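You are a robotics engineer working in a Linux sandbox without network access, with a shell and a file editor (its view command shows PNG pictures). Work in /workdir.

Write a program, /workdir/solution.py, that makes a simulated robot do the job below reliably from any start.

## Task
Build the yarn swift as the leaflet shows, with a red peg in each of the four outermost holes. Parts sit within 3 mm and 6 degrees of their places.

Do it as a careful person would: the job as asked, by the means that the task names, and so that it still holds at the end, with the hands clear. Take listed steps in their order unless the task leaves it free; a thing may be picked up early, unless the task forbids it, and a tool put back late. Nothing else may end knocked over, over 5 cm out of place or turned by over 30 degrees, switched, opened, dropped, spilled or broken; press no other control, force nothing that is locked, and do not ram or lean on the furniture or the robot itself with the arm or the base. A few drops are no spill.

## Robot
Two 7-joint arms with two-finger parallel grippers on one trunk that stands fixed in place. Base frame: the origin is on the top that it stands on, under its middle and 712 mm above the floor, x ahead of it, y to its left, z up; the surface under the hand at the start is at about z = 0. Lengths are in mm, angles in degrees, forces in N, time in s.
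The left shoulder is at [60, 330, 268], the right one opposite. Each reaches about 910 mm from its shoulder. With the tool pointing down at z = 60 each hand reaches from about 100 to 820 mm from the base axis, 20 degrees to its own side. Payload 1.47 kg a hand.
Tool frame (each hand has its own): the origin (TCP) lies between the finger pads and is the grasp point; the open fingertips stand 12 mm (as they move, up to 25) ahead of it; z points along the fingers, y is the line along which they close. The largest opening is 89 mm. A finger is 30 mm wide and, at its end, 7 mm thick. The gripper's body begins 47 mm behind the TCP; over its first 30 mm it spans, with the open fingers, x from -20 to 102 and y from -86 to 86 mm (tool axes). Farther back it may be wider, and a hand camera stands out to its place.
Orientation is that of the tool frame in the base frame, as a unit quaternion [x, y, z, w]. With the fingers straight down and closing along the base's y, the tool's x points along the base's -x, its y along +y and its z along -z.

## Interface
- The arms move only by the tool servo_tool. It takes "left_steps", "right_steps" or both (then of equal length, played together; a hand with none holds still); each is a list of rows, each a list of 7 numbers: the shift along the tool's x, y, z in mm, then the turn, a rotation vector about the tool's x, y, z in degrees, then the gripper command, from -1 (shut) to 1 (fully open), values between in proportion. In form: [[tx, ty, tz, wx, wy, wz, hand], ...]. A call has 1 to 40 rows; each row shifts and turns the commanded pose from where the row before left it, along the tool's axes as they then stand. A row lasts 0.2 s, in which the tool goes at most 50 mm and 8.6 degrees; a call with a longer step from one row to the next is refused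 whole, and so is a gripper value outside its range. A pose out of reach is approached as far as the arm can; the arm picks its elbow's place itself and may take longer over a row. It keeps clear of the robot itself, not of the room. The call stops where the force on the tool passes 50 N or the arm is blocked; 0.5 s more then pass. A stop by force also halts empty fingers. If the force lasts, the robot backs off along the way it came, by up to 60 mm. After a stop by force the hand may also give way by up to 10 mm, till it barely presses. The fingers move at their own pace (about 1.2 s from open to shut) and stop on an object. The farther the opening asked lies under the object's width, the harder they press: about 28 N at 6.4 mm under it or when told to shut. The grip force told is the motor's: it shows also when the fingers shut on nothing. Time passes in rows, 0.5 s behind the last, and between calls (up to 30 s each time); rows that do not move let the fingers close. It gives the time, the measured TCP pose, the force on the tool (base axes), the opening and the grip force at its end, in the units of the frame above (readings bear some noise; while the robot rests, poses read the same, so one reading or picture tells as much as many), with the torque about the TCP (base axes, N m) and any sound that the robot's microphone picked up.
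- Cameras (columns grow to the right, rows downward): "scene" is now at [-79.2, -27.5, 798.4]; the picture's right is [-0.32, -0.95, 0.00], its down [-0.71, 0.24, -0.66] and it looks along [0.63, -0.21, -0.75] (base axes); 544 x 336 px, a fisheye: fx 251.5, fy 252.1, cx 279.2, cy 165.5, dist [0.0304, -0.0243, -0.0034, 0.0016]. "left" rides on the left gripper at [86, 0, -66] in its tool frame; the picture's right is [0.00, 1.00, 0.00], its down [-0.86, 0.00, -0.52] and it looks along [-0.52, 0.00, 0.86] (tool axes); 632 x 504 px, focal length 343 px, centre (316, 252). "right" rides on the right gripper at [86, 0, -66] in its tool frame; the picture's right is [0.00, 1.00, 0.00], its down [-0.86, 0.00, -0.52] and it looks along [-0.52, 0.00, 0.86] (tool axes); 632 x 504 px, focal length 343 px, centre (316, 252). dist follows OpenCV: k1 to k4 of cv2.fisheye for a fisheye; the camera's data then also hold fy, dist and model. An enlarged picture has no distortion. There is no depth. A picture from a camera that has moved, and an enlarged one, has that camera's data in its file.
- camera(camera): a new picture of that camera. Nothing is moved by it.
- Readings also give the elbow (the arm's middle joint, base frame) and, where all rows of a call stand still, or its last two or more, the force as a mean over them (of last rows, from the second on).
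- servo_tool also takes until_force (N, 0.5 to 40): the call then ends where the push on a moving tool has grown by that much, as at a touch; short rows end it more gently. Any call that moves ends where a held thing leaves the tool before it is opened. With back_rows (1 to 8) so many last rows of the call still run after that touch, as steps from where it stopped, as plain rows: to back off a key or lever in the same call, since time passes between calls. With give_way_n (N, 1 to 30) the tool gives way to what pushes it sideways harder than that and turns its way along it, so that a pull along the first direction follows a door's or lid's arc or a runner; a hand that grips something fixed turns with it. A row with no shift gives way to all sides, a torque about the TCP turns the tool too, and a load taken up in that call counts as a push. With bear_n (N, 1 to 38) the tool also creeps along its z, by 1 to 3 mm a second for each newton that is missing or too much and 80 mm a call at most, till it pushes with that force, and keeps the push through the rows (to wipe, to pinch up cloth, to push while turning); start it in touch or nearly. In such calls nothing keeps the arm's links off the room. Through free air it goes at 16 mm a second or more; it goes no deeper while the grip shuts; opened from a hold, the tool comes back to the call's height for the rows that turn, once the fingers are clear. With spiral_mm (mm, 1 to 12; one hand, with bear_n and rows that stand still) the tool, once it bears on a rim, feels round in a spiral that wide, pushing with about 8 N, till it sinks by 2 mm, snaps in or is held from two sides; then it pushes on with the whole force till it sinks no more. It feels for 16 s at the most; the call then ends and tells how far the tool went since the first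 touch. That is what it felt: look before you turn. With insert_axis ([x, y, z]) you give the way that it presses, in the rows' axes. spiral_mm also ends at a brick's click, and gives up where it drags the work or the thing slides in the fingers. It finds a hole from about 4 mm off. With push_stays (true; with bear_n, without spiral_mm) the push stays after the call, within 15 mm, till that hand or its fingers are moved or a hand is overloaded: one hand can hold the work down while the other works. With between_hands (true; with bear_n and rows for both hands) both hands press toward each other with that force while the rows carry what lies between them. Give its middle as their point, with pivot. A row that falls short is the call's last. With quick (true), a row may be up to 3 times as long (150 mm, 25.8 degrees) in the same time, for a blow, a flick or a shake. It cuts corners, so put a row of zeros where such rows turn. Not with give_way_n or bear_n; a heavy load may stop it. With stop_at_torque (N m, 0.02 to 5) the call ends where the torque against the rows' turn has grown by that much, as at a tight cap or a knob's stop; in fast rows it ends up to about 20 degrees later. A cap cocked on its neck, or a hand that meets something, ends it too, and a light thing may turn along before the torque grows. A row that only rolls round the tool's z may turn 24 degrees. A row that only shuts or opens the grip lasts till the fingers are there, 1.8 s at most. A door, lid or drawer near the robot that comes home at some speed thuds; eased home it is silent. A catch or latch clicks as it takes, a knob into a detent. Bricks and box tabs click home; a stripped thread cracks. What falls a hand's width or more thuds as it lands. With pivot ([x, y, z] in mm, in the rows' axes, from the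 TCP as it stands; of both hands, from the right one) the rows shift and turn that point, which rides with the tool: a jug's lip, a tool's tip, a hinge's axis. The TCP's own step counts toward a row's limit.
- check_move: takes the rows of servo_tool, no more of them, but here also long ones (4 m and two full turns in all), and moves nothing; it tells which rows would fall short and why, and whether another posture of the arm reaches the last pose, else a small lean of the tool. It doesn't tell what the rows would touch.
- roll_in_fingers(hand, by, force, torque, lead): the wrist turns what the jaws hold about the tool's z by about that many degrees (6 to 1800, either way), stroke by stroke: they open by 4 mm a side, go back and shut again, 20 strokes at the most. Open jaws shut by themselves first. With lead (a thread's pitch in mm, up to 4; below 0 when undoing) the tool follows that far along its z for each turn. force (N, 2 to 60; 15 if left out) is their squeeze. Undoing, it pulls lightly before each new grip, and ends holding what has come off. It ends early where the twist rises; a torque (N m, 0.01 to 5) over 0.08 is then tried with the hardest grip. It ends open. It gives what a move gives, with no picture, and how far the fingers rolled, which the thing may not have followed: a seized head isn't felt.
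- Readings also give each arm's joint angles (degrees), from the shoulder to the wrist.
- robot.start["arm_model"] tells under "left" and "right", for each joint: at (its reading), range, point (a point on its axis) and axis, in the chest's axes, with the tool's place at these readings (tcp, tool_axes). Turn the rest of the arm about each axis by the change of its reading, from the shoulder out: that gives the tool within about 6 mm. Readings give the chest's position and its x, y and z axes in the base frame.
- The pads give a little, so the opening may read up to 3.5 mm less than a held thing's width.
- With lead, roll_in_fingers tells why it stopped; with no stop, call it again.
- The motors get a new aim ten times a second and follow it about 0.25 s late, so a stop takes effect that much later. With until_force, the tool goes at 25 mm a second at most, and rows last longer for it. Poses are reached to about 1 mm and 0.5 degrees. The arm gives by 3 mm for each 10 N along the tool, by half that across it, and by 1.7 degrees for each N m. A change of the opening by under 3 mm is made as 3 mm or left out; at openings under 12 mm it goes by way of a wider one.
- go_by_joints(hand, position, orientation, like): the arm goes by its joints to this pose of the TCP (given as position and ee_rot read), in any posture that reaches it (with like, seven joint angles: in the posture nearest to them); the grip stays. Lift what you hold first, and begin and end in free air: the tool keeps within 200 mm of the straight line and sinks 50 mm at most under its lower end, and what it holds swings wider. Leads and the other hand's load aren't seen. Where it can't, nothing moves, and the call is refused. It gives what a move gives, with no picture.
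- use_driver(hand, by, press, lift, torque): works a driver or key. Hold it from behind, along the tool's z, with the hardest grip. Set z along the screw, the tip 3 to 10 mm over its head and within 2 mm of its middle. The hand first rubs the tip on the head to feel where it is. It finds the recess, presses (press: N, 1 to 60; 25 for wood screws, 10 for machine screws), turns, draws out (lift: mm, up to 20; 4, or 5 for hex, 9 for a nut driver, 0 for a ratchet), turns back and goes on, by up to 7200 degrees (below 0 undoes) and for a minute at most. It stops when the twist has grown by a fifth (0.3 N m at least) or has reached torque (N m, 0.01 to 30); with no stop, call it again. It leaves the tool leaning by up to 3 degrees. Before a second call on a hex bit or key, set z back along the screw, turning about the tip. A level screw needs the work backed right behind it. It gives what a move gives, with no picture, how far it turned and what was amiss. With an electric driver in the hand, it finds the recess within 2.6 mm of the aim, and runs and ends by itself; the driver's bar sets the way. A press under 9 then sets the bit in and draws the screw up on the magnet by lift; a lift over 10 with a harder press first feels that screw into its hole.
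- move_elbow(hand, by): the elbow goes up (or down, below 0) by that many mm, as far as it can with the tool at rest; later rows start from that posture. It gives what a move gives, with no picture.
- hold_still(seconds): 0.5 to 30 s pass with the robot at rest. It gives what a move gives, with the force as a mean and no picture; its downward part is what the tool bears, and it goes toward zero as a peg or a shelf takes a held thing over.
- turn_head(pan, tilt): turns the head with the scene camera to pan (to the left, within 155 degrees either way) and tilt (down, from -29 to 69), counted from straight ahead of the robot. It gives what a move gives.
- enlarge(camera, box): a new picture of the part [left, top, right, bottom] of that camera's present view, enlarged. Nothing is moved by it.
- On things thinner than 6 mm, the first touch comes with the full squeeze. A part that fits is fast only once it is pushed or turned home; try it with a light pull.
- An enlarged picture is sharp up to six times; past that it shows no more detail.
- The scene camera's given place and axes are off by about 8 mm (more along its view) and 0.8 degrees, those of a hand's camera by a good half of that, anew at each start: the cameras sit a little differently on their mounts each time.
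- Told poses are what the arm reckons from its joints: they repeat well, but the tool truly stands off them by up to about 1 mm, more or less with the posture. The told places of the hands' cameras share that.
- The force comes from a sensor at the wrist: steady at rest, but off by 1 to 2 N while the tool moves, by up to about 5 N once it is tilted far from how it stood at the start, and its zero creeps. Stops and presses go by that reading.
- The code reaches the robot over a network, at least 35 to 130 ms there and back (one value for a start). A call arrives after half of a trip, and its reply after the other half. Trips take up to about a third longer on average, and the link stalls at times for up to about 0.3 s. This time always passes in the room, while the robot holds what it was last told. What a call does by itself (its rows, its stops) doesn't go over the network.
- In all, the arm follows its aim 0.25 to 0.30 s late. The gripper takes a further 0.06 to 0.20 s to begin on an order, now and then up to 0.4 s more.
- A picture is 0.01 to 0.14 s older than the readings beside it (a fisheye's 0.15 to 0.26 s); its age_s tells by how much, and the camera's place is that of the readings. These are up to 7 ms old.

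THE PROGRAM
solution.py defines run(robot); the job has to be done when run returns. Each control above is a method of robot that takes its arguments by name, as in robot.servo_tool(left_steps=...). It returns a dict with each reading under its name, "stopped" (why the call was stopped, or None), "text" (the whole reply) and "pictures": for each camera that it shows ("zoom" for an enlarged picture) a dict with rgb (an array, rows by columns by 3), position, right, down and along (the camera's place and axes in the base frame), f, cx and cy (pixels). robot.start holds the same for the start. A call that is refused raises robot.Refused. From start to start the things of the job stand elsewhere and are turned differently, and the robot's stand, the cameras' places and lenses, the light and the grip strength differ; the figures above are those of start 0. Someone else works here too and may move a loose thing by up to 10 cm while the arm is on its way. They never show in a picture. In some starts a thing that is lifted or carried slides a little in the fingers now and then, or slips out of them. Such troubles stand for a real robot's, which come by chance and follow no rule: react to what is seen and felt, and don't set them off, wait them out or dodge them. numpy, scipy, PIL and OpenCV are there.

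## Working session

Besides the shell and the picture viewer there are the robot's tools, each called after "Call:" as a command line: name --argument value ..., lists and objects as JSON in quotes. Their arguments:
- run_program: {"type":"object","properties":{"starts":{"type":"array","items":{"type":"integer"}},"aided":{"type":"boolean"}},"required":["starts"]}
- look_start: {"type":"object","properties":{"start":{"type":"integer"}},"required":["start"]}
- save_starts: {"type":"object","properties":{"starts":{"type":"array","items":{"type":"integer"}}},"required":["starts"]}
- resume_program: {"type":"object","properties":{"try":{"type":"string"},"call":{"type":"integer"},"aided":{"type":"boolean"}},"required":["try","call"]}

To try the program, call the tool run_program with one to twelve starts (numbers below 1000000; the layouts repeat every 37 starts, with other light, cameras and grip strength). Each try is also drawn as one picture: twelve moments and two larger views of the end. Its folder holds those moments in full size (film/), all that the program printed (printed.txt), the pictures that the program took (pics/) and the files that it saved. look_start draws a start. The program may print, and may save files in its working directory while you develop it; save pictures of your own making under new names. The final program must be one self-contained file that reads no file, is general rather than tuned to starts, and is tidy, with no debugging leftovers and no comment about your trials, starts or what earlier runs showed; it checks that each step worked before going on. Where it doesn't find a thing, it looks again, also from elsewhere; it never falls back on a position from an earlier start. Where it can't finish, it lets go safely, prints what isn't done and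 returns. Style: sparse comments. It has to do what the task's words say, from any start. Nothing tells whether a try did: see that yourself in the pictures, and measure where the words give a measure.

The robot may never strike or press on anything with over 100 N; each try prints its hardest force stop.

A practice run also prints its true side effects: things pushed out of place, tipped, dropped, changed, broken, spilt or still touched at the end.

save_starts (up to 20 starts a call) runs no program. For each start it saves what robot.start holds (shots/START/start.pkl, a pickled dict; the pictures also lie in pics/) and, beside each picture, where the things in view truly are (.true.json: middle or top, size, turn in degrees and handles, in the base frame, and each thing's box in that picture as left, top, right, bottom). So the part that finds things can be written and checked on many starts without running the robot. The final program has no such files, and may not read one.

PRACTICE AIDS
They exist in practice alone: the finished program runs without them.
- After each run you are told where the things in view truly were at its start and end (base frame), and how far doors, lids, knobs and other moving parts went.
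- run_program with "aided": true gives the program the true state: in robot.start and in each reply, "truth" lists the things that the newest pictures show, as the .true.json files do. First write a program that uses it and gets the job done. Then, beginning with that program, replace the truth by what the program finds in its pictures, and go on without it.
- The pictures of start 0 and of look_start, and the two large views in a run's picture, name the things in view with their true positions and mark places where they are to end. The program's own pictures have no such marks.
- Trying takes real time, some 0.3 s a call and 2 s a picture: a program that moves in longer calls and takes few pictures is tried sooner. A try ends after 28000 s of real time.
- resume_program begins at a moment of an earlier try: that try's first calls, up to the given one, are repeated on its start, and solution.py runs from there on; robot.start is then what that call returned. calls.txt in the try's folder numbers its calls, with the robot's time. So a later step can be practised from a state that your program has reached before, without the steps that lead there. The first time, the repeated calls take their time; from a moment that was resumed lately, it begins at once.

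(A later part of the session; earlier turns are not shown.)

Call:
run_program --starts '[173,174,175,176,177,178,179,180,181,182,183,184]'

```text
start 173: the program ran to its end; ended at 646 s after 468 calls; force stops 0; side effects: none; picture: runs/097_start173/film.png
truly, at the start (base frame, mm): swift cross foot middle [367.0, -15.0, 18.0], turned -132.0 degrees; swift collar middle [214.0, -315.0, 17.0], turned 43.0 degrees; plain swift arm middle [150.0, -155.0, 15.0], turned -90.0 degrees; teal swift arm middle [150.0, -545.0, 15.0], turned -90.0 degrees; swift peg middle [255.0, -580.0, 53.0], turned -90.0 degrees; swift peg middle [255.0, -665.0, 53.0], turned -90.0 degrees; swift peg middle [345.0, -580.0, 53.0], turned -90.0 degrees; swift peg middle [345.0, -665.0, 53.0], turned -90.0 degrees; jute pouch middle [635.0, -93.0, 310.0], turned -90.0 degrees; sealed crayon case middle [625.0, 137.0, 422.0], turned -90.0 degrees; twine roll middle [624.0, -333.0, 246.0], turned -90.0 degrees; twine roll middle [624.0, -333.0, 322.0], turned -90.0 degrees; yarn swift leaflet middle [510.0, -350.0, 133.0], turned -90.0 degrees; twine roll middle [624.0, -397.0, 246.0], turned -90.0 degrees; big clear tub middle [624.0, -397.0, 296.0], turned -90.0 degrees; twine roll middle [624.0, -397.0, 322.0], turned -90.0 degrees
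truly, at the end (base frame, mm): swift cross foot middle [285.0, -350.0, 18.0], turned -180.0 degrees; swift spindle middle [285.0, -350.0, 54.0], turned -150.0 degrees; swift collar middle [285.0, -350.0, 41.0], turned 5.0 degrees; plain swift arm middle [285.0, -350.0, 61.0], turned 135.0 degrees; teal swift arm middle [285.0, -350.0, 61.0], turned 45.0 degrees; swift peg middle [402.0, -234.0, 101.0], turned 50.0 degrees; swift peg middle [401.0, -467.0, 101.0], turned -60.0 degrees; swift peg middle [168.0, -466.0, 101.0], turned -106.0 degrees; swift peg middle [168.0, -233.0, 101.0], turned 2.0 degrees; coloured pencil middle [610.0, -663.0, 308.0], turned -167.0 degrees; coloured pencil middle [610.0, -701.0, 308.0], turned -133.0 degrees; coloured pencil middle [610.0, -720.0, 308.0], turned -146.0 degrees; coloured pencil middle [617.0, -670.0, 307.0], turned 117.0 degrees; coloured pencil middle [616.0, -728.0, 307.0], turned -155.0 degrees; paper towel roll middle [590.0, 433.0, 302.0], turned 90.0 degrees; coloured pencil middle [623.0, -714.0, 305.0], turned 143.0 degrees
truly, parts that move: left socket flap turns from 0 (shut) to 95 (open) degrees: -0 at the start, -0 to -0 on the way, -0 at the end
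Looking again: stopped in row 23 (right hand): the held thing left the tool; the commanded pose is now the measured one
Looking again: stopped in row 12 (right hand): the held thing left the tool; the commanded pose is now the measured one
The yarn swift is built.

start 174: the program ran to its end; ended at 516 s after 349 calls; force stops 0; side effects: none; picture: runs/097_start174/film.png
truly, at the start (base frame, mm): swift cross foot middle [301.0, 136.0, 17.0], turned 179.0 degrees; swift collar middle [285.0, 2.0, 17.0], turned 122.0 degrees; plain swift arm middle [150.0, -55.0, 15.0], turned -90.0 degrees; teal swift arm middle [178.0, -528.0, 15.0], turned -80.0 degrees; swift peg middle [255.0, -480.0, 53.0], turned -90.0 degrees; swift peg middle [255.0, -565.0, 53.0], turned -90.0 degrees; swift peg middle [345.0, -565.0, 53.0], turned -90.0 degrees; jute pouch middle [635.0, 7.0, 310.0], turned -90.0 degrees; twine roll middle [623.0, -233.0, 322.0], turned -90.0 degrees; twine roll middle [623.0, -233.0, 246.0], turned -90.0 degrees; yarn swift leaflet middle [510.0, -250.0, 133.0], turned -90.0 degrees; twine roll middle [623.0, -297.0, 322.0], turned -90.0 degrees; big clear tub middle [623.0, -297.0, 296.0], turned -90.0 degrees; twine roll middle [623.0, -297.0, 246.0], turned -90.0 degrees; big tub lid middle [623.0, -297.0, 394.0], turned -90.0 degrees; swift bottom foot middle [285.0, -250.0, 18.0], turned -90.0 degrees
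truly, at the end (base frame, mm): swift cross foot middle [285.0, -250.0, 18.0], turned -179.0 degrees; swift spindle middle [285.0, -250.0, 54.0], turned -134.0 degrees; swift collar middle [285.0, -250.0, 41.0], turned 82.0 degrees; plain swift arm middle [284.0, -250.0, 61.0], turned 135.0 degrees; teal swift arm middle [285.0, -250.0, 61.0], turned 45.0 degrees; swift peg middle [401.0, -133.0, 101.0], turned -29.0 degrees; swift peg middle [167.0, -134.0, 101.0], turned 15.0 degrees; swift peg middle [402.0, -365.0, 101.0], turned -60.0 degrees; felt pen middle [612.0, -24.0, 298.0], turned 56.0 degrees; paper towel roll middle [590.0, 533.0, 302.0], turned 90.0 degrees; jute pouch middle [635.0, 7.0, 310.0], turned -90.0 degrees; sealed crayon case middle [625.0, 236.0, 422.0], turned -90.0 degrees; twine roll middle [623.0, -233.0, 246.0], turned -90.0 degrees; left socket flap middle [579.0, 500.0, 4.0], turned to -0.0 degrees (shut 0.0, open 95.0); yarn swift leaflet middle [510.0, -250.0, 133.0], turned -90.0 degrees
truly, parts that move: left socket flap turns from 0 (shut) to 95 (open) degrees: -0 at the start, -0 to -0 on the way, -0 at the end
The yarn swift is built.

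start 175: the program ran to its end; ended at 1114 s after 797 calls; force stops 0; side effects: none; picture: runs/097_start175/film.png
truly, at the start (base frame, mm): swift cross foot middle [377.0, 211.0, 17.0], turned -86.0 degrees; swift spindle middle [255.0, 150.0, 50.0], turned -90.0 degrees; swift collar middle [246.0, 89.0, 17.0], turned 101.0 degrees; plain swift arm middle [150.0, 45.0, 15.0], turned -90.0 degrees; teal swift arm middle [171.0, -465.0, 15.0], turned -98.0 degrees; swift peg middle [255.0, -380.0, 53.0], turned -90.0 degrees; swift peg middle [255.0, -465.0, 53.0], turned -90.0 degrees; swift peg middle [345.0, -380.0, 53.0], turned -90.0 degrees; yarn swift leaflet middle [510.0, -150.0, 133.0], turned -90.0 degrees; twine roll middle [624.0, -133.0, 322.0], turned -90.0 degrees; twine roll middle [624.0, -197.0, 246.0], turned -90.0 degrees; big clear tub middle [624.0, -197.0, 296.0], turned -90.0 degrees; twine roll middle [624.0, -197.0, 322.0], turned -90.0 degrees; felt pen middle [629.0, 87.0, 295.0], turned -165.0 degrees; jute pouch middle [635.0, 107.0, 310.0], turned -90.0 degrees; twine roll middle [624.0, -261.0, 246.0], turned -90.0 degrees
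truly, at the end (base frame, mm): swift cross foot middle [285.0, -150.0, 18.0], turned 180.0 degrees; swift spindle middle [285.0, -150.0, 54.0], turned -127.0 degrees; swift collar middle [285.0, -149.0, 41.0], turned 79.0 degrees; plain swift arm middle [285.0, -150.0, 61.0], turned 134.0 degrees; teal swift arm middle [285.0, -150.0, 61.0], turned 44.0 degrees; swift peg middle [-18.0, -239.0, 11.0], turned -94.0 degrees; swift peg middle [167.0, -265.0, 101.0], turned 15.0 degrees; swift peg middle [402.0, -34.0, 101.0], turned -111.0 degrees; swift peg middle [169.0, -31.0, 101.0], turned -1.0 degrees; coloured pencil middle [610.0, -463.0, 308.0], turned -167.0 degrees; coloured pencil middle [610.0, -501.0, 308.0], turned -133.0 degrees; coloured pencil middle [610.0, -520.0, 308.0], turned -146.0 degrees; coloured pencil middle [617.0, -470.0, 307.0], turned 117.0 degrees; coloured pencil middle [616.0, -528.0, 307.0], turned -155.0 degrees; jute pouch middle [635.0, -492.0, 310.0], turned -90.0 degrees; coloured pencil middle [652.0, -503.0, 310.0], turned 95.0 degrees
Looking again: the plain arm lies the other way up
Looking again: the peg isn't where it was put
Looking again: stopped in row 6 (right hand): the held thing left the tool; the commanded pose is now the measured one
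Looking again: the peg isn't where it was put
Not done: peg.

start 176: the program ran to its end; ended at 474 s after 342 calls; force stops 0; side effects: none; picture: runs/097_start176/film.png
truly, at the start (base frame, mm): swift cross foot middle [397.0, 70.0, 17.0], turned 9.0 degrees; swift collar middle [323.0, -46.0, 17.0], turned 104.0 degrees; plain swift arm middle [150.0, -55.0, 15.0], turned -90.0 degrees; teal swift arm middle [202.0, -414.0, 15.0], turned -177.0 degrees; swift peg middle [255.0, -480.0, 53.0], turned -90.0 degrees; swift peg middle [255.0, -565.0, 53.0], turned -90.0 degrees; swift peg middle [345.0, -480.0, 53.0], turned -90.0 degrees; swift peg middle [345.0, -565.0, 53.0], turned -90.0 degrees; jute pouch middle [635.0, 7.0, 310.0], turned -90.0 degrees; twine roll middle [624.0, -233.0, 246.0], turned -90.0 degrees; twine roll middle [624.0, -233.0, 322.0], turned -90.0 degrees; yarn swift leaflet middle [510.0, -250.0, 133.0], turned -90.0 degrees; twine roll middle [624.0, -297.0, 246.0], turned -90.0 degrees; big clear tub middle [624.0, -297.0, 296.0], turned -90.0 degrees; twine roll middle [624.0, -297.0, 322.0], turned -90.0 degrees; big tub lid middle [624.0, -297.0, 394.0], turned -90.0 degrees
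truly, at the end (base frame, mm): swift cross foot middle [285.0, -250.0, 18.0], turned 0.0 degrees; swift spindle middle [285.0, -249.0, 54.0], turned -135.0 degrees; swift collar middle [285.0, -249.0, 41.0], turned 82.0 degrees; plain swift arm middle [285.0, -250.0, 61.0], turned 135.0 degrees; teal swift arm middle [285.0, -250.0, 61.0], turned -135.0 degrees; swift peg middle [402.0, -133.0, 101.0], turned -15.0 degrees; swift peg middle [169.0, -133.0, 101.0], turned 15.0 degrees; swift peg middle [401.0, -366.0, 101.0], turned -61.0 degrees; felt pen middle [612.0, 5.0, 302.0], turned 50.0 degrees; felt pen middle [612.0, -24.0, 298.0], turned 56.0 degrees; jute pouch middle [635.0, 7.0, 310.0], turned -90.0 degrees; paper towel roll middle [590.0, 533.0, 302.0], turned 90.0 degrees; sealed crayon case middle [625.0, 237.0, 422.0], turned -90.0 degrees; twine roll middle [624.0, -233.0, 246.0], turned -90.0 degrees; left socket flap middle [579.0, 500.0, 4.0], turned to -0.0 degrees (shut 0.0, open 95.0); yarn swift leaflet middle [510.0, -250.0, 133.0], turned -90.0 degrees
truly, parts that move: left socket flap turns from 0 (shut) to 95 (open) degrees: -0 at the start, -0 to -0 on the way, -0 at the end
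The yarn swift is built.

start 177: the program ran to its end; ended at 675 s after 491 calls; force stops 0; side effects: none; picture: runs/097_start177/film.png
truly, at the start (base frame, mm): swift cross foot middle [383.0, 81.0, 18.0], turned -116.0 degrees; swift spindle middle [255.0, 50.0, 50.0], turned -90.0 degrees; swift collar middle [371.0, -169.0, 17.0], turned 33.0 degrees; plain swift arm middle [158.0, 9.0, 15.0], turned 75.0 degrees; teal swift arm middle [182.0, -571.0, 15.0], turned 91.0 degrees; swift peg middle [255.0, -480.0, 53.0], turned -90.0 degrees; swift peg middle [255.0, -565.0, 53.0], turned -90.0 degrees; swift peg middle [345.0, -565.0, 53.0], turned -90.0 degrees; jute pouch middle [635.0, 7.0, 310.0], turned -90.0 degrees; twine roll middle [624.0, -233.0, 322.0], turned -90.0 degrees; twine roll middle [624.0, -233.0, 246.0], turned -90.0 degrees; sealed crayon case middle [625.0, 237.0, 422.0], turned -90.0 degrees; twine roll middle [624.0, -297.0, 322.0], turned -90.0 degrees; big tub lid middle [624.0, -297.0, 394.0], turned -90.0 degrees; big clear tub middle [624.0, -297.0, 296.0], turned -90.0 degrees; twine roll middle [624.0, -297.0, 246.0], turned -90.0 degrees
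truly, at the end (base frame, mm): swift cross foot middle [284.0, -250.0, 18.0], turned -180.0 degrees; swift spindle middle [285.0, -249.0, 54.0], turned -128.0 degrees; swift collar middle [285.0, -250.0, 41.0], turned 23.0 degrees; plain swift arm middle [285.0, -249.0, 61.0], turned -45.0 degrees; teal swift arm middle [285.0, -249.0, 61.0], turned -135.0 degrees; swift peg middle [170.0, -366.0, 103.0], turned -77.0 degrees; swift peg middle [168.0, -132.0, 101.0], turned 16.0 degrees; swift peg middle [401.0, -132.0, 99.0], turned -29.0 degrees; swift peg middle [402.0, -366.0, 101.0], turned -63.0 degrees; felt pen middle [612.0, 5.0, 302.0], turned 50.0 degrees; felt pen middle [612.0, -24.0, 298.0], turned 56.0 degrees; paper towel roll middle [590.0, 533.0, 302.0], turned 90.0 degrees; jute pouch middle [635.0, 7.0, 310.0], turned -90.0 degrees; sealed crayon case middle [625.0, 237.0, 422.0], turned -90.0 degrees; twine roll middle [624.0, -233.0, 322.0], turned -90.0 degrees; twine roll middle [624.0, -233.0, 246.0], turned -90.0 degrees
truly, parts that move: left socket flap turns from 0 (shut) to 95 (open) degrees: -0 at the start, -0 to -0 on the way, -0 at the end
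Looking again: stopped in row 6 (right hand): the held thing left the tool; the commanded pose is now the measured one
The yarn swift is built.

start 178: the program ran to its end; ended at 552 s after 401 calls; force stops 0; side effects: none; picture: runs/097_start178/film.png
truly, at the start (base frame, mm): swift cross foot middle [416.0, 194.0, 17.0], turned -169.0 degrees; swift spindle middle [255.0, 150.0, 50.0], turned -90.0 degrees; swift collar middle [211.0, 242.0, 15.0], turned -115.0 degrees; plain swift arm middle [150.0, 45.0, 15.0], turned -90.0 degrees; teal swift arm middle [175.0, -461.0, 15.0], turned -102.0 degrees; swift peg middle [255.0, -380.0, 53.0], turned -90.0 degrees; swift peg middle [255.0, -465.0, 53.0], turned -90.0 degrees; swift peg middle [345.0, -380.0, 53.0], turned -90.0 degrees; swift peg middle [345.0, -465.0, 53.0], turned -90.0 degrees; felt pen middle [612.0, 76.0, 298.0], turned 56.0 degrees; twine roll middle [624.0, -133.0, 322.0], turned -90.0 degrees; felt pen middle [612.0, 105.0, 302.0], turned 50.0 degrees; felt pen middle [629.0, 87.0, 295.0], turned -165.0 degrees; twine roll middle [624.0, -133.0, 246.0], turned -90.0 degrees; felt pen middle [612.0, 120.0, 302.0], turned -99.0 degrees; felt pen middle [613.0, 136.0, 298.0], turned -100.0 degrees
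truly, at the end (base frame, mm): swift cross foot middle [285.0, -150.0, 18.0], turned -180.0 degrees; swift spindle middle [285.0, -150.0, 54.0], turned -120.0 degrees; swift collar middle [285.0, -150.0, 41.0], turned -157.0 degrees; plain swift arm middle [286.0, -150.0, 61.0], turned 135.0 degrees; teal swift arm middle [286.0, -150.0, 61.0], turned 46.0 degrees; swift peg middle [170.0, -267.0, 103.0], turned -45.0 degrees; swift peg middle [169.0, -33.0, 101.0], turned 16.0 degrees; swift peg middle [402.0, -31.0, 99.0], turned -44.0 degrees; swift peg middle [402.0, -266.0, 101.0], turned -60.0 degrees; felt pen middle [613.0, 136.0, 298.0], turned -100.0 degrees; felt pen middle [612.0, 120.0, 302.0], turned -99.0 degrees; felt pen middle [612.0, 105.0, 302.0], turned 50.0 degrees; felt pen middle [612.0, 76.0, 298.0], turned 56.0 degrees; jute pouch middle [635.0, 107.0, 310.0], turned -90.0 degrees; sealed crayon case middle [625.0, 337.0, 422.0], turned -90.0 degrees; paper towel roll middle [590.0, 633.0, 302.0], turned 90.0 degrees
truly, parts that move: left socket flap turns from 0 (shut) to 95 (open) degrees: -0 at the start, -0 to -0 on the way, -0 at the end
Looking again: the collar isn't where it was seen
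The yarn swift is built.

start 179: the program ran to its end; ended at 527 s after 378 calls; force stops 0; side effects: none; picture: runs/097_start179/film.png
truly, at the start (base frame, mm): swift cross foot middle [385.0, -7.0, 18.0], turned 131.0 degrees; swift collar middle [355.0, -335.0, 17.0], turned 102.0 degrees; plain swift arm middle [150.0, -155.0, 15.0], turned -90.0 degrees; teal swift arm middle [150.0, -545.0, 15.0], turned -90.0 degrees; swift peg middle [255.0, -580.0, 53.0], turned -90.0 degrees; swift peg middle [255.0, -665.0, 53.0], turned -90.0 degrees; swift peg middle [345.0, -580.0, 53.0], turned -90.0 degrees; swift peg middle [345.0, -665.0, 53.0], turned -90.0 degrees; jute pouch middle [635.0, -93.0, 310.0], turned -90.0 degrees; sealed crayon case middle [625.0, 137.0, 422.0], turned -90.0 degrees; twine roll middle [624.0, -333.0, 322.0], turned -90.0 degrees; twine roll middle [624.0, -333.0, 246.0], turned -90.0 degrees; yarn swift leaflet middle [510.0, -350.0, 133.0], turned -90.0 degrees; twine roll middle [624.0, -397.0, 322.0], turned -90.0 degrees; big clear tub middle [624.0, -397.0, 296.0], turned -90.0 degrees; twine roll middle [624.0, -397.0, 246.0], turned -90.0 degrees
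truly, at the end (base frame, mm): swift cross foot middle [285.0, -349.0, 18.0], turned 0.0 degrees; swift spindle middle [285.0, -350.0, 54.0], turned -150.0 degrees; swift collar middle [285.0, -349.0, 41.0], turned 100.0 degrees; plain swift arm middle [285.0, -350.0, 61.0], turned 136.0 degrees; teal swift arm middle [285.0, -350.0, 61.0], turned 45.0 degrees; swift peg middle [400.0, -233.0, 101.0], turned -14.0 degrees; swift peg middle [403.0, -465.0, 101.0], turned -44.0 degrees; swift peg middle [169.0, -467.0, 101.0], turned -105.0 degrees; swift peg middle [166.0, -236.0, 101.0], turned -1.0 degrees; coloured pencil middle [610.0, -663.0, 308.0], turned -167.0 degrees; coloured pencil middle [610.0, -701.0, 308.0], turned -133.0 degrees; coloured pencil middle [610.0, -720.0, 308.0], turned -146.0 degrees; coloured pencil middle [617.0, -670.0, 307.0], turned 117.0 degrees; coloured pencil middle [616.0, -728.0, 307.0], turned -155.0 degrees; paper towel roll middle [590.0, 433.0, 302.0], turned 90.0 degrees; coloured pencil middle [623.0, -714.0, 305.0], turned 143.0 degrees
truly, parts that move: left socket flap turns from 0 (shut) to 95 (open) degrees: -0 at the start, -0 to -0 on the way, -0 at the end
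The yarn swift is built.

start 180: the program ran to its end; ended at 1835 s after 1330 calls; force stops 0; side effects: none; picture: runs/097_start180/film.png
truly, at the start (base frame, mm): swift cross foot middle [397.0, 3.0, 18.0], turned -123.0 degrees; swift collar middle [346.0, -403.0, 17.0], turned 3.0 degrees; plain swift arm middle [150.0, -155.0, 15.0], turned -90.0 degrees; teal swift arm middle [153.0, -607.0, 15.0], turned 71.0 degrees; swift peg middle [255.0, -580.0, 53.0], turned -90.0 degrees; swift peg middle [255.0, -665.0, 53.0], turned -90.0 degrees; swift peg middle [345.0, -580.0, 53.0], turned -90.0 degrees; swift peg middle [345.0, -665.0, 53.0], turned -90.0 degrees; felt pen middle [612.0, -80.0, 302.0], turned -99.0 degrees; felt pen middle [612.0, -95.0, 302.0], turned 50.0 degrees; jute pouch middle [635.0, -93.0, 310.0], turned -90.0 degrees; felt pen middle [612.0, -124.0, 298.0], turned 56.0 degrees; felt pen middle [629.0, -113.0, 295.0], turned -165.0 degrees; sealed crayon case middle [625.0, 136.0, 422.0], turned -90.0 degrees; twine roll middle [623.0, -333.0, 246.0], turned -90.0 degrees; twine roll middle [623.0, -333.0, 322.0], turned -90.0 degrees
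truly, at the end (base frame, mm): swift cross foot middle [284.0, -350.0, 18.0], turned -180.0 degrees; swift spindle middle [284.0, -350.0, 54.0], turned -146.0 degrees; swift collar middle [284.0, -349.0, 41.0], turned 23.0 degrees; plain swift arm middle [284.0, -350.0, 61.0], turned 135.0 degrees; teal swift arm middle [284.0, -350.0, 61.0], turned -135.0 degrees; swift peg middle [167.0, -467.0, 99.0], turned 79.0 degrees; swift peg middle [400.0, -467.0, 101.0], turned -40.0 degrees; swift peg middle [400.0, -234.0, 103.0], turned 109.0 degrees; swift peg middle [168.0, -233.0, 101.0], turned 87.0 degrees; coloured pencil middle [610.0, -701.0, 308.0], turned -133.0 degrees; coloured pencil middle [610.0, -721.0, 308.0], turned -146.0 degrees; coloured pencil middle [617.0, -671.0, 307.0], turned 117.0 degrees; coloured pencil middle [616.0, -728.0, 307.0], turned -155.0 degrees; paper towel roll middle [590.0, 433.0, 302.0], turned 90.0 degrees; jute pouch middle [635.0, -692.0, 310.0], turned -90.0 degrees; coloured pencil middle [654.0, -683.0, 310.0], turned -10.0 degrees
truly, parts that move: left socket flap turns from 0 (shut) to 95 (open) degrees: -0 at the start, -0 to -0 on the way, -0 at the end
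Looking again: the peg sits too far askew in the fingers
Looking again: the fingers didn't shut on what they were to take
Looking again: stopped in row 3 (right hand): the held thing left the tool; the commanded pose is now the measured one
Taking the arms off again to get at a peg
Looking again: the arm fell short
The yarn swift is built.

start 181: the program ran to its end; ended at 536 s after 384 calls; force stops 0; side effects: none; picture: runs/097_start181/film.png
truly, at the start (base frame, mm): swift cross foot middle [337.0, -48.0, 18.0], turned -79.0 degrees; swift collar middle [224.0, -179.0, 17.0], turned 41.0 degrees; plain swift arm middle [150.0, -155.0, 15.0], turned -90.0 degrees; teal swift arm middle [150.0, -545.0, 15.0], turned -90.0 degrees; swift peg middle [255.0, -580.0, 53.0], turned -90.0 degrees; swift peg middle [255.0, -665.0, 53.0], turned -90.0 degrees; swift peg middle [345.0, -580.0, 53.0], turned -90.0 degrees; swift peg middle [345.0, -665.0, 53.0], turned -90.0 degrees; jute pouch middle [635.0, -93.0, 310.0], turned -90.0 degrees; sealed crayon case middle [625.0, 137.0, 422.0], turned -90.0 degrees; twine roll middle [624.0, -333.0, 322.0], turned -90.0 degrees; twine roll middle [624.0, -333.0, 246.0], turned -90.0 degrees; yarn swift leaflet middle [510.0, -350.0, 133.0], turned -90.0 degrees; big clear tub middle [624.0, -397.0, 296.0], turned -90.0 degrees; twine roll middle [624.0, -397.0, 322.0], turned -90.0 degrees; twine roll middle [624.0, -397.0, 246.0], turned -90.0 degrees
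truly, at the end (base frame, mm): swift cross foot middle [285.0, -350.0, 18.0], turned 180.0 degrees; swift spindle middle [285.0, -350.0, 54.0], turned -150.0 degrees; swift collar middle [285.0, -350.0, 41.0], turned -3.0 degrees; plain swift arm middle [285.0, -350.0, 61.0], turned 135.0 degrees; teal swift arm middle [285.0, -349.0, 61.0], turned 44.0 degrees; swift peg middle [403.0, -234.0, 101.0], turned -15.0 degrees; swift peg middle [402.0, -466.0, 101.0], turned -45.0 degrees; swift peg middle [167.0, -465.0, 101.0], turned -106.0 degrees; swift peg middle [168.0, -233.0, 101.0], turned 0.0 degrees; coloured pencil middle [610.0, -701.0, 308.0], turned -133.0 degrees; coloured pencil middle [617.0, -670.0, 307.0], turned 117.0 degrees; coloured pencil middle [616.0, -728.0, 307.0], turned -155.0 degrees; paper towel roll middle [590.0, 433.0, 302.0], turned 90.0 degrees; jute pouch middle [635.0, -692.0, 310.0], turned -90.0 degrees; coloured pencil middle [654.0, -683.0, 310.0], turned -10.0 degrees; felt pen middle [612.0, -882.0, 305.0], turned -52.0 degrees
truly, parts that move: left socket flap turns from 0 (shut) to 95 (open) degrees: -0 at the start, -0 to -0 on the way, -0 at the end
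Looking again: the plain arm lies the other way up
The yarn swift is built.

start 182: the program ran to its end; ended at 662 s after 448 calls; force stops 0; side effects: none; picture: runs/097_start182/film.png
truly, at the start (base frame, mm): swift cross foot middle [370.0, 6.0, 18.0], turned 42.0 degrees; swift collar middle [355.0, -265.0, 17.0], turned 74.0 degrees; plain swift arm middle [150.0, -155.0, 15.0], turned -90.0 degrees; teal swift arm middle [150.0, -545.0, 15.0], turned -90.0 degrees; swift peg middle [255.0, -580.0, 53.0], turned -90.0 degrees; swift peg middle [255.0, -665.0, 53.0], turned -90.0 degrees; swift peg middle [345.0, -580.0, 53.0], turned -90.0 degrees; swift peg middle [345.0, -665.0, 53.0], turned -90.0 degrees; jute pouch middle [635.0, -93.0, 310.0], turned -90.0 degrees; sealed crayon case middle [625.0, 136.0, 422.0], turned -90.0 degrees; twine roll middle [623.0, -333.0, 322.0], turned -90.0 degrees; twine roll middle [623.0, -333.0, 246.0], turned -90.0 degrees; yarn swift leaflet middle [510.0, -350.0, 133.0], turned -90.0 degrees; twine roll middle [623.0, -397.0, 322.0], turned -90.0 degrees; big clear tub middle [623.0, -397.0, 296.0], turned -90.0 degrees; twine roll middle [623.0, -397.0, 246.0], turned -90.0 degrees
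truly, at the end (base frame, mm): swift cross foot middle [285.0, -350.0, 18.0], turned 0.0 degrees; swift spindle middle [285.0, -350.0, 54.0], turned -148.0 degrees; swift collar middle [285.0, -350.0, 41.0], turned 67.0 degrees; plain swift arm middle [285.0, -350.0, 61.0], turned 135.0 degrees; teal swift arm middle [285.0, -350.0, 61.0], turned 45.0 degrees; swift peg middle [401.0, -233.0, 103.0], turned 140.0 degrees; swift peg middle [400.0, -467.0, 101.0], turned -45.0 degrees; swift peg middle [168.0, -467.0, 99.0], turned -98.0 degrees; swift peg middle [169.0, -234.0, 101.0], turned 0.0 degrees; coloured pencil middle [610.0, -663.0, 308.0], turned -167.0 degrees; coloured pencil middle [610.0, -701.0, 308.0], turned -133.0 degrees; coloured pencil middle [617.0, -671.0, 307.0], turned 117.0 degrees; coloured pencil middle [616.0, -728.0, 307.0], turned -155.0 degrees; paper towel roll middle [590.0, 433.0, 302.0], turned 90.0 degrees; coloured pencil middle [623.0, -714.0, 305.0], turned 143.0 degrees; jute pouch middle [635.0, -692.0, 310.0], turned -90.0 degrees
truly, parts that move: left socket flap turns from 0 (shut) to 95 (open) degrees: -0 at the start, -0 to -0 on the way, -0 at the end
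The yarn swift is built.

start 183: the program ran to its end; ended at 828 s after 610 calls; force stops 0; side effects: none; picture: runs/097_start183/film.png
truly, at the start (base frame, mm): swift cross foot middle [334.0, -32.0, 18.0], turned -95.0 degrees; swift spindle middle [255.0, -50.0, 50.0], turned -90.0 degrees; swift collar middle [370.0, -286.0, 17.0], turned -57.0 degrees; plain swift arm middle [169.0, -94.0, 15.0], turned -102.0 degrees; teal swift arm middle [149.0, -569.0, 15.0], turned -86.0 degrees; swift peg middle [255.0, -580.0, 53.0], turned -90.0 degrees; swift peg middle [255.0, -665.0, 53.0], turned -90.0 degrees; swift peg middle [345.0, -580.0, 53.0], turned -90.0 degrees; swift peg middle [345.0, -665.0, 53.0], turned -90.0 degrees; felt pen middle [612.0, -80.0, 302.0], turned -99.0 degrees; jute pouch middle [635.0, -93.0, 310.0], turned -90.0 degrees; sealed crayon case middle [625.0, 136.0, 422.0], turned -90.0 degrees; twine roll middle [623.0, -333.0, 322.0], turned -90.0 degrees; twine roll middle [623.0, -333.0, 246.0], turned -90.0 degrees; twine roll middle [623.0, -397.0, 322.0], turned -90.0 degrees; big clear tub middle [623.0, -397.0, 296.0], turned -90.0 degrees
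truly, at the end (base frame, mm): swift cross foot middle [285.0, -350.0, 18.0], turned 180.0 degrees; swift spindle middle [285.0, -350.0, 54.0], turned -145.0 degrees; swift collar middle [285.0, -350.0, 41.0], turned -67.0 degrees; plain swift arm middle [285.0, -351.0, 61.0], turned 135.0 degrees; teal swift arm middle [285.0, -351.0, 61.0], turned 45.0 degrees; swift peg middle [402.0, -235.0, 103.0], turned 42.0 degrees; swift peg middle [401.0, -468.0, 101.0], turned -44.0 degrees; swift peg middle [168.0, -467.0, 99.0], turned -94.0 degrees; swift peg middle [169.0, -233.0, 101.0], turned 1.0 degrees; coloured pencil middle [610.0, -701.0, 308.0], turned -133.0 degrees; coloured pencil middle [617.0, -671.0, 307.0], turned 117.0 degrees; coloured pencil middle [616.0, -728.0, 307.0], turned -155.0 degrees; paper towel roll middle [590.0, 433.0, 302.0], turned 90.0 degrees; coloured pencil middle [623.0, -714.0, 305.0], turned 143.0 degrees; jute pouch middle [635.0, -692.0, 310.0], turned -90.0 degrees; coloured pencil middle [654.0, -683.0, 310.0], turned -10.0 degrees
truly, parts that move: left socket flap turns from 0 (shut) to 95 (open) degrees: -0 at the start, -0 to -0 on the way, -0 at the end
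Looking again: the peg isn't where it was put
The yarn swift is built.

start 184: the program ran to its end; ended at 553 s after 409 calls; force stops 0; side effects: none; picture: runs/097_start184/film.png
truly, at the start (base frame, mm): swift cross foot middle [376.0, -15.0, 18.0], turned -117.0 degrees; swift spindle middle [255.0, -50.0, 50.0], turned -90.0 degrees; swift collar middle [227.0, -452.0, 17.0], turned -176.0 degrees; plain swift arm middle [168.0, -102.0, 15.0], turned 102.0 degrees; teal swift arm middle [150.0, -545.0, 15.0], turned -90.0 degrees; swift peg middle [255.0, -580.0, 53.0], turned -90.0 degrees; swift peg middle [255.0, -665.0, 53.0], turned -90.0 degrees; swift peg middle [345.0, -580.0, 53.0], turned -90.0 degrees; swift peg middle [345.0, -665.0, 53.0], turned -90.0 degrees; felt pen middle [612.0, -124.0, 298.0], turned 56.0 degrees; jute pouch middle [635.0, -93.0, 310.0], turned -90.0 degrees; sealed crayon case middle [625.0, 136.0, 422.0], turned -90.0 degrees; twine roll middle [623.0, -333.0, 246.0], turned -90.0 degrees; twine roll middle [623.0, -333.0, 322.0], turned -90.0 degrees; yarn swift leaflet middle [510.0, -350.0, 133.0], turned -90.0 degrees; twine roll middle [623.0, -397.0, 246.0], turned -90.0 degrees
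truly, at the end (base frame, mm): swift cross foot middle [285.0, -351.0, 18.0], turned -180.0 degrees; swift spindle middle [285.0, -351.0, 54.0], turned -146.0 degrees; swift collar middle [284.0, -351.0, 41.0], turned -155.0 degrees; plain swift arm middle [285.0, -350.0, 61.0], turned -45.0 degrees; teal swift arm middle [285.0, -350.0, 61.0], turned 45.0 degrees; swift peg middle [401.0, -233.0, 99.0], turned -4.0 degrees; swift peg middle [401.0, -467.0, 101.0], turned -42.0 degrees; swift peg middle [169.0, -467.0, 103.0], turned -105.0 degrees; swift peg middle [168.0, -233.0, 101.0], turned -12.0 degrees; coloured pencil middle [610.0, -663.0, 308.0], turned -167.0 degrees; coloured pencil middle [610.0, -701.0, 308.0], turned -133.0 degrees; coloured pencil middle [610.0, -721.0, 308.0], turned -146.0 degrees; coloured pencil middle [617.0, -671.0, 307.0], turned 117.0 degrees; coloured pencil middle [616.0, -728.0, 307.0], turned -155.0 degrees; paper towel roll middle [590.0, 433.0, 302.0], turned 90.0 degrees; coloured pencil middle [623.0, -714.0, 305.0], turned 143.0 degrees
truly, parts that move: left socket flap turns from 0 (shut) to 95 (open) degrees: -0 at the start, -0 to -0 on the way, -0 at the end
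Looking again: stopped in row 6 (right hand): the held thing left the tool; the commanded pose is now the measured one
Looking again: stopped in row 6 (right hand): the held thing left the tool; the commanded pose is now the measured one
The yarn swift is built.
```

```bash
cd /workdir; for s in 174 175 176 180; do echo $s; ls runs/097_start$s | tr '\n' ' '; ls runs/097_start$s/pics 2>/dev/null | wc -l; done; du -sh keep; df -h /workdir | tail -1
```

```text
174
calls.txt film film.png pics printed.txt solution.py 322
175
calls.txt film film.png pics printed.txt solution.py 572
176
calls.txt film film.png pics printed.txt solution.py 314
180
calls.txt film film.png pics printed.txt solution.py 1088
375M	keep
/dev/vda        252G  4.6G   77G   6% /
```

View /workdir/runs/097_start175/film.png

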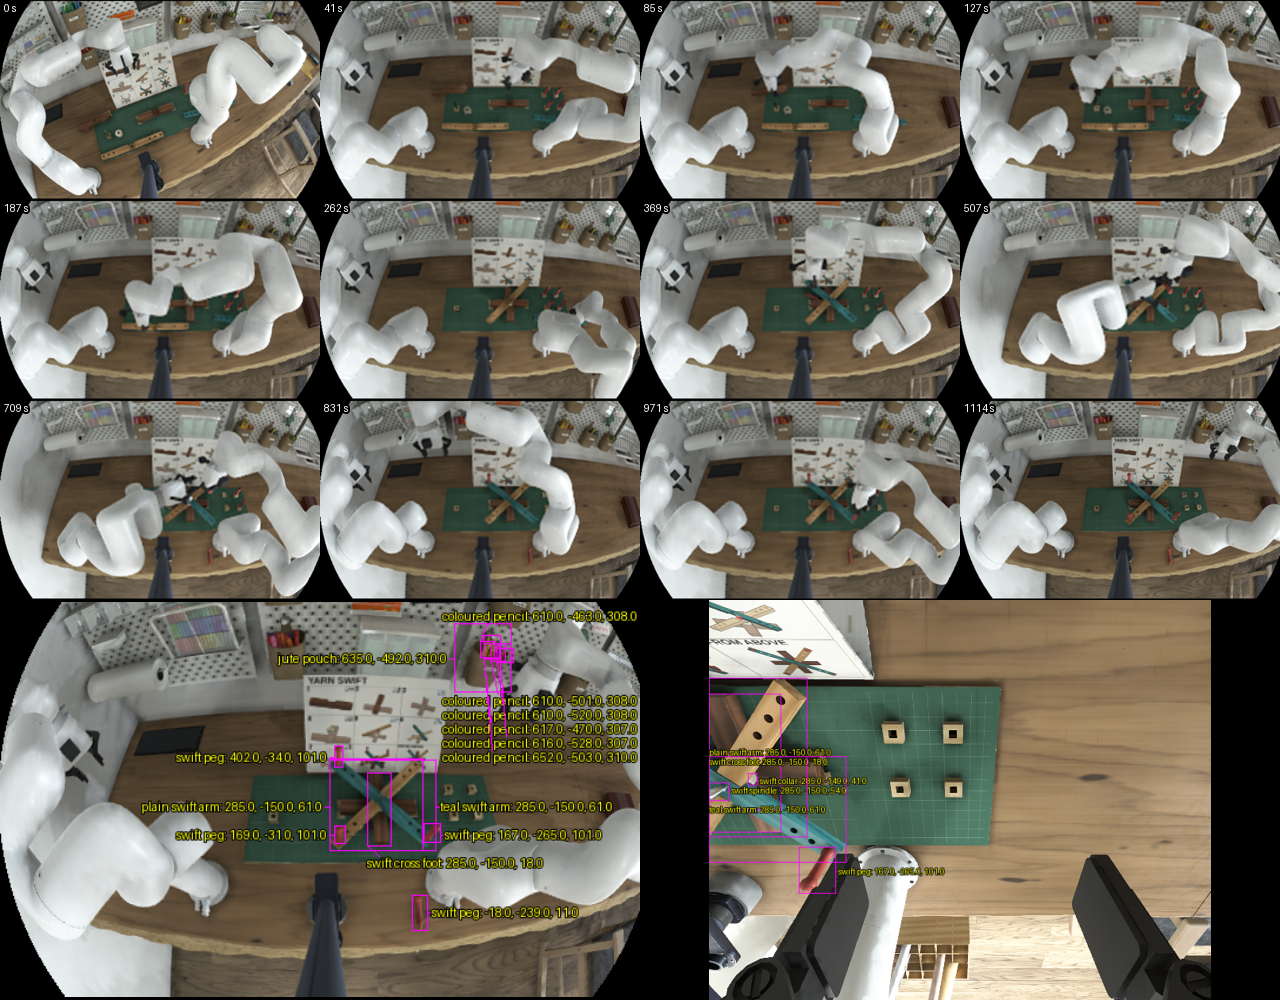

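```bash
cd /workdir && mkdir -p keep/175 keep/180 && cp runs/097_start175/pics/* keep/175/ && cp runs/097_start180/pics/* keep/180/; cat mont.py; for s in 174 176; do ls runs/097_start$s/pics | grep png | tail -6; done; cat dev/pp.py
```

```text
import sys
from PIL import Image, ImageDraw
def mont(files,out,cols=3,rot=0,scale=1.0):
    ims=[Image.open(f).convert('RGB') for f in files]
    if rot: ims=[i.rotate(rot) for i in ims]
    ims=[i.resize((int(i.width*scale),int(i.height*scale)),Image.LANCZOS) for i in ims]
    w=max(i.width for i in ims);h=max(i.height for i in ims)
    M=Image.new('RGB',(w*cols,h*((len(ims)+cols-1)//cols)))
    for k,i in enumerate(ims):
        ImageDraw.Draw(i).text((3,3),'/'.join(files[k].split('/')[-3:]),fill=(255,255,0))
        M.paste(i,((k%cols)*w,(k//cols)*h))
    M.save(out)
if __name__=='__main__':
    mont(sys.argv[5:],sys.argv[1],int(sys.argv[2]),int(sys.argv[3]),float(sys.argv[4]))
370_right.png
371_zoom.png
378_right.png
381_right.png
385_right.png
388_right.png
363_right.png
364_zoom.png
371_right.png
374_right.png
377_right.png
381_right.png
import json,glob,os,sys
d='runs/'+sys.argv[1]; a=int(sys.argv[2]); b=int(sys.argv[3])
out=[]
fs=glob.glob(d+'/pics/*_right.json')+glob.glob(d+'/pics/*_left.json')
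for f in sorted(fs, key=lambda f:int(os.path.basename(f).split('_')[0])):
    n=int(os.path.basename(f).split('_')[0]); j=json.load(open(f))
    if a<=n<=b: out.append('%d:%s'%(n,','.join('%d'%v for v in j['position'])))
print(' '.join(out))
```

```bash
cd /workdir && python mont.py pics/v097.png 3 0 0.66 runs/097_start174/pics/{381,385}_right.png runs/097_start174/film/$(ls runs/097_start174/film | grep png | tail -1) runs/097_start176/pics/{374,377}_right.png runs/097_start176/film/$(ls runs/097_start176/film | grep png | tail -1); ls runs/097_start174/film
```

```text
00_0s.png
01_25s.png
02_48s.png
03_82s.png
04_112s.png
05_146s.png
06_177s.png
07_227s.png
08_290s.png
09_369s.png
10_436s.png
11_516s.png
```

View /workdir/pics/v097.png

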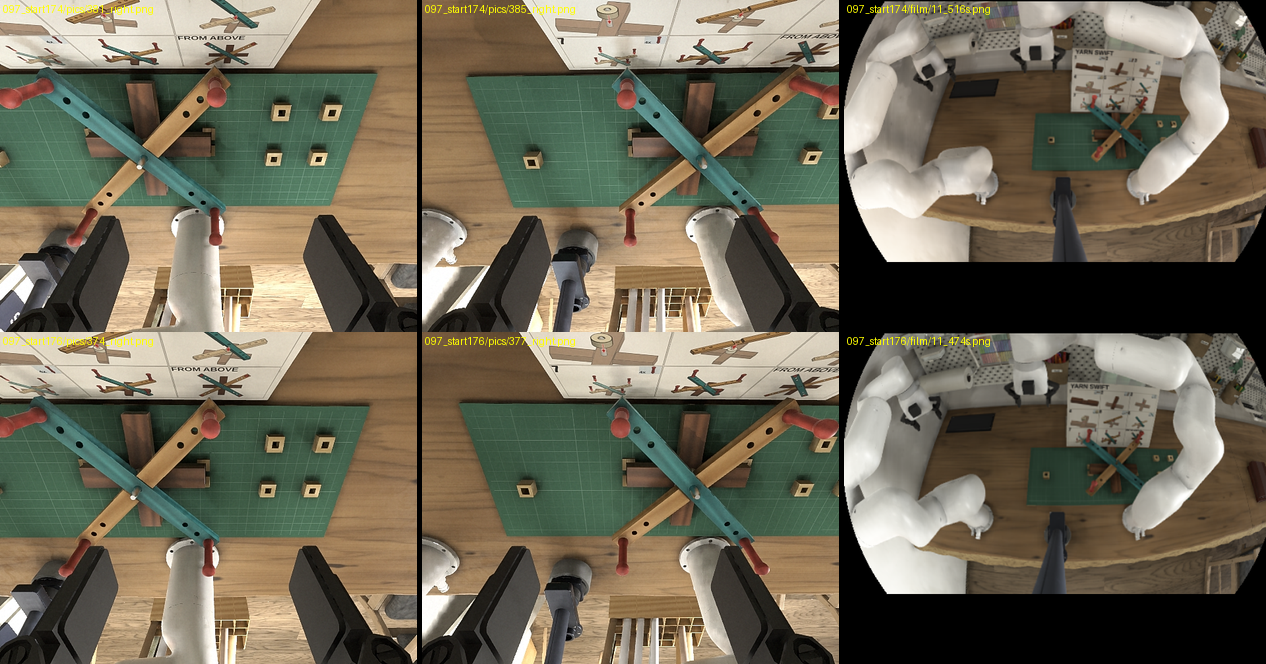

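```bash
cd /workdir && head -5 runs/097_start175/calls.txt; wc -l runs/097_start175/calls.txt; python dev/pp.py 097_start175 200 800 | fold -w 220; cat dev/callno.py
```

```text
1 1.3 s turn_head
2 2.4 s hold_still
3 2.5 s camera
4 11.1 s servo_tool
5 12.3 s servo_tool
797 runs/097_start175/calls.txt
202:375,-238,204 210:154,-604,179 213:154,-604,140 219:152,-603,129 224:385,-51,220 228:388,-45,190 231:388,-45,140 235:388,-46,199 243:354,-378,207 246:356,-380,167 251:357,-379,172 256:454,55,220 259:452,54,195 264:451
,54,185 268:451,54,177 271:451,54,175 274:451,55,175 277:451,55,173 281:452,54,233 289:466,181,394 292:466,-40,396 295:466,-260,395 298:466,-480,395 302:332,37,266 306:420,-46,265 312:357,91,176 315:364,87,140 321:404,13
3,190 325:400,59,137 328:400,59,112 331:399,59,113 334:400,59,107 338:399,59,167 346:323,57,177 349:324,57,137 354:323,58,127 365:467,180,396 368:465,-39,395 371:466,-260,396 374:467,-480,395 378:233,107,268 382:340,48,2
66 388:318,29,178 391:318,32,137 397:320,30,125 401:328,-168,341 418:370,-266,385 421:371,-266,343 430:370,-266,334 434:266,-320,194 437:265,-318,167 440:265,-318,168 443:266,-320,166 446:266,-319,167 451:266,-319,157 45
5:266,-319,148 459:266,-319,208 466:432,-380,232 469:433,-379,191 474:432,-380,196 479:462,32,243 482:463,31,216 486:463,30,208 490:463,30,200 493:463,31,199 497:463,30,260 505:467,179,395 508:467,-39,395 511:466,-260,39
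5 514:466,-479,395 517:-57,-121,264 521:59,-89,265 528:310,-63,177 531:312,-62,137 536:310,-62,132 540:332,-169,342 557:308,-98,436 560:308,-97,399 569:307,-97,388 573:419,44,245 576:418,45,219 580:418,44,208 583:409,53,
208 587:410,53,201 590:409,53,199 594:409,53,259 636:467,209,396 639:467,-29,394 642:466,-270,395 645:466,-510,396 648:467,-750,395 652:105,-129,264 656:198,-71,264 660:60,-89,266 664:-4,-80,266 702:281,-561,205 705:282,
-563,167 710:282,-563,172 714:257,-216,218 718:257,-215,194 722:257,-215,183 725:257,-214,177 728:257,-214,175 732:257,-215,235 761:429,-486,232 764:430,-486,192 769:429,-488,196 773:197,52,244 776:193,51,218 779:192,51,
219 784:191,52,208 788:192,51,199 792:192,51,259
import glob,os,sys
d='runs/'+sys.argv[1]
pics=sorted(int(os.path.basename(f).split('_')[0]) for f in glob.glob(d+'/pics/*.json') if not os.path.basename(f).startswith('000'))
calls=[l.split() for l in open(d+'/calls.txt') if l.split()[3] in('camera','enlarge')]
print(len(pics),len(calls))
for a in sys.argv[2:]: print(a,calls[pics.index(int(a))])
```

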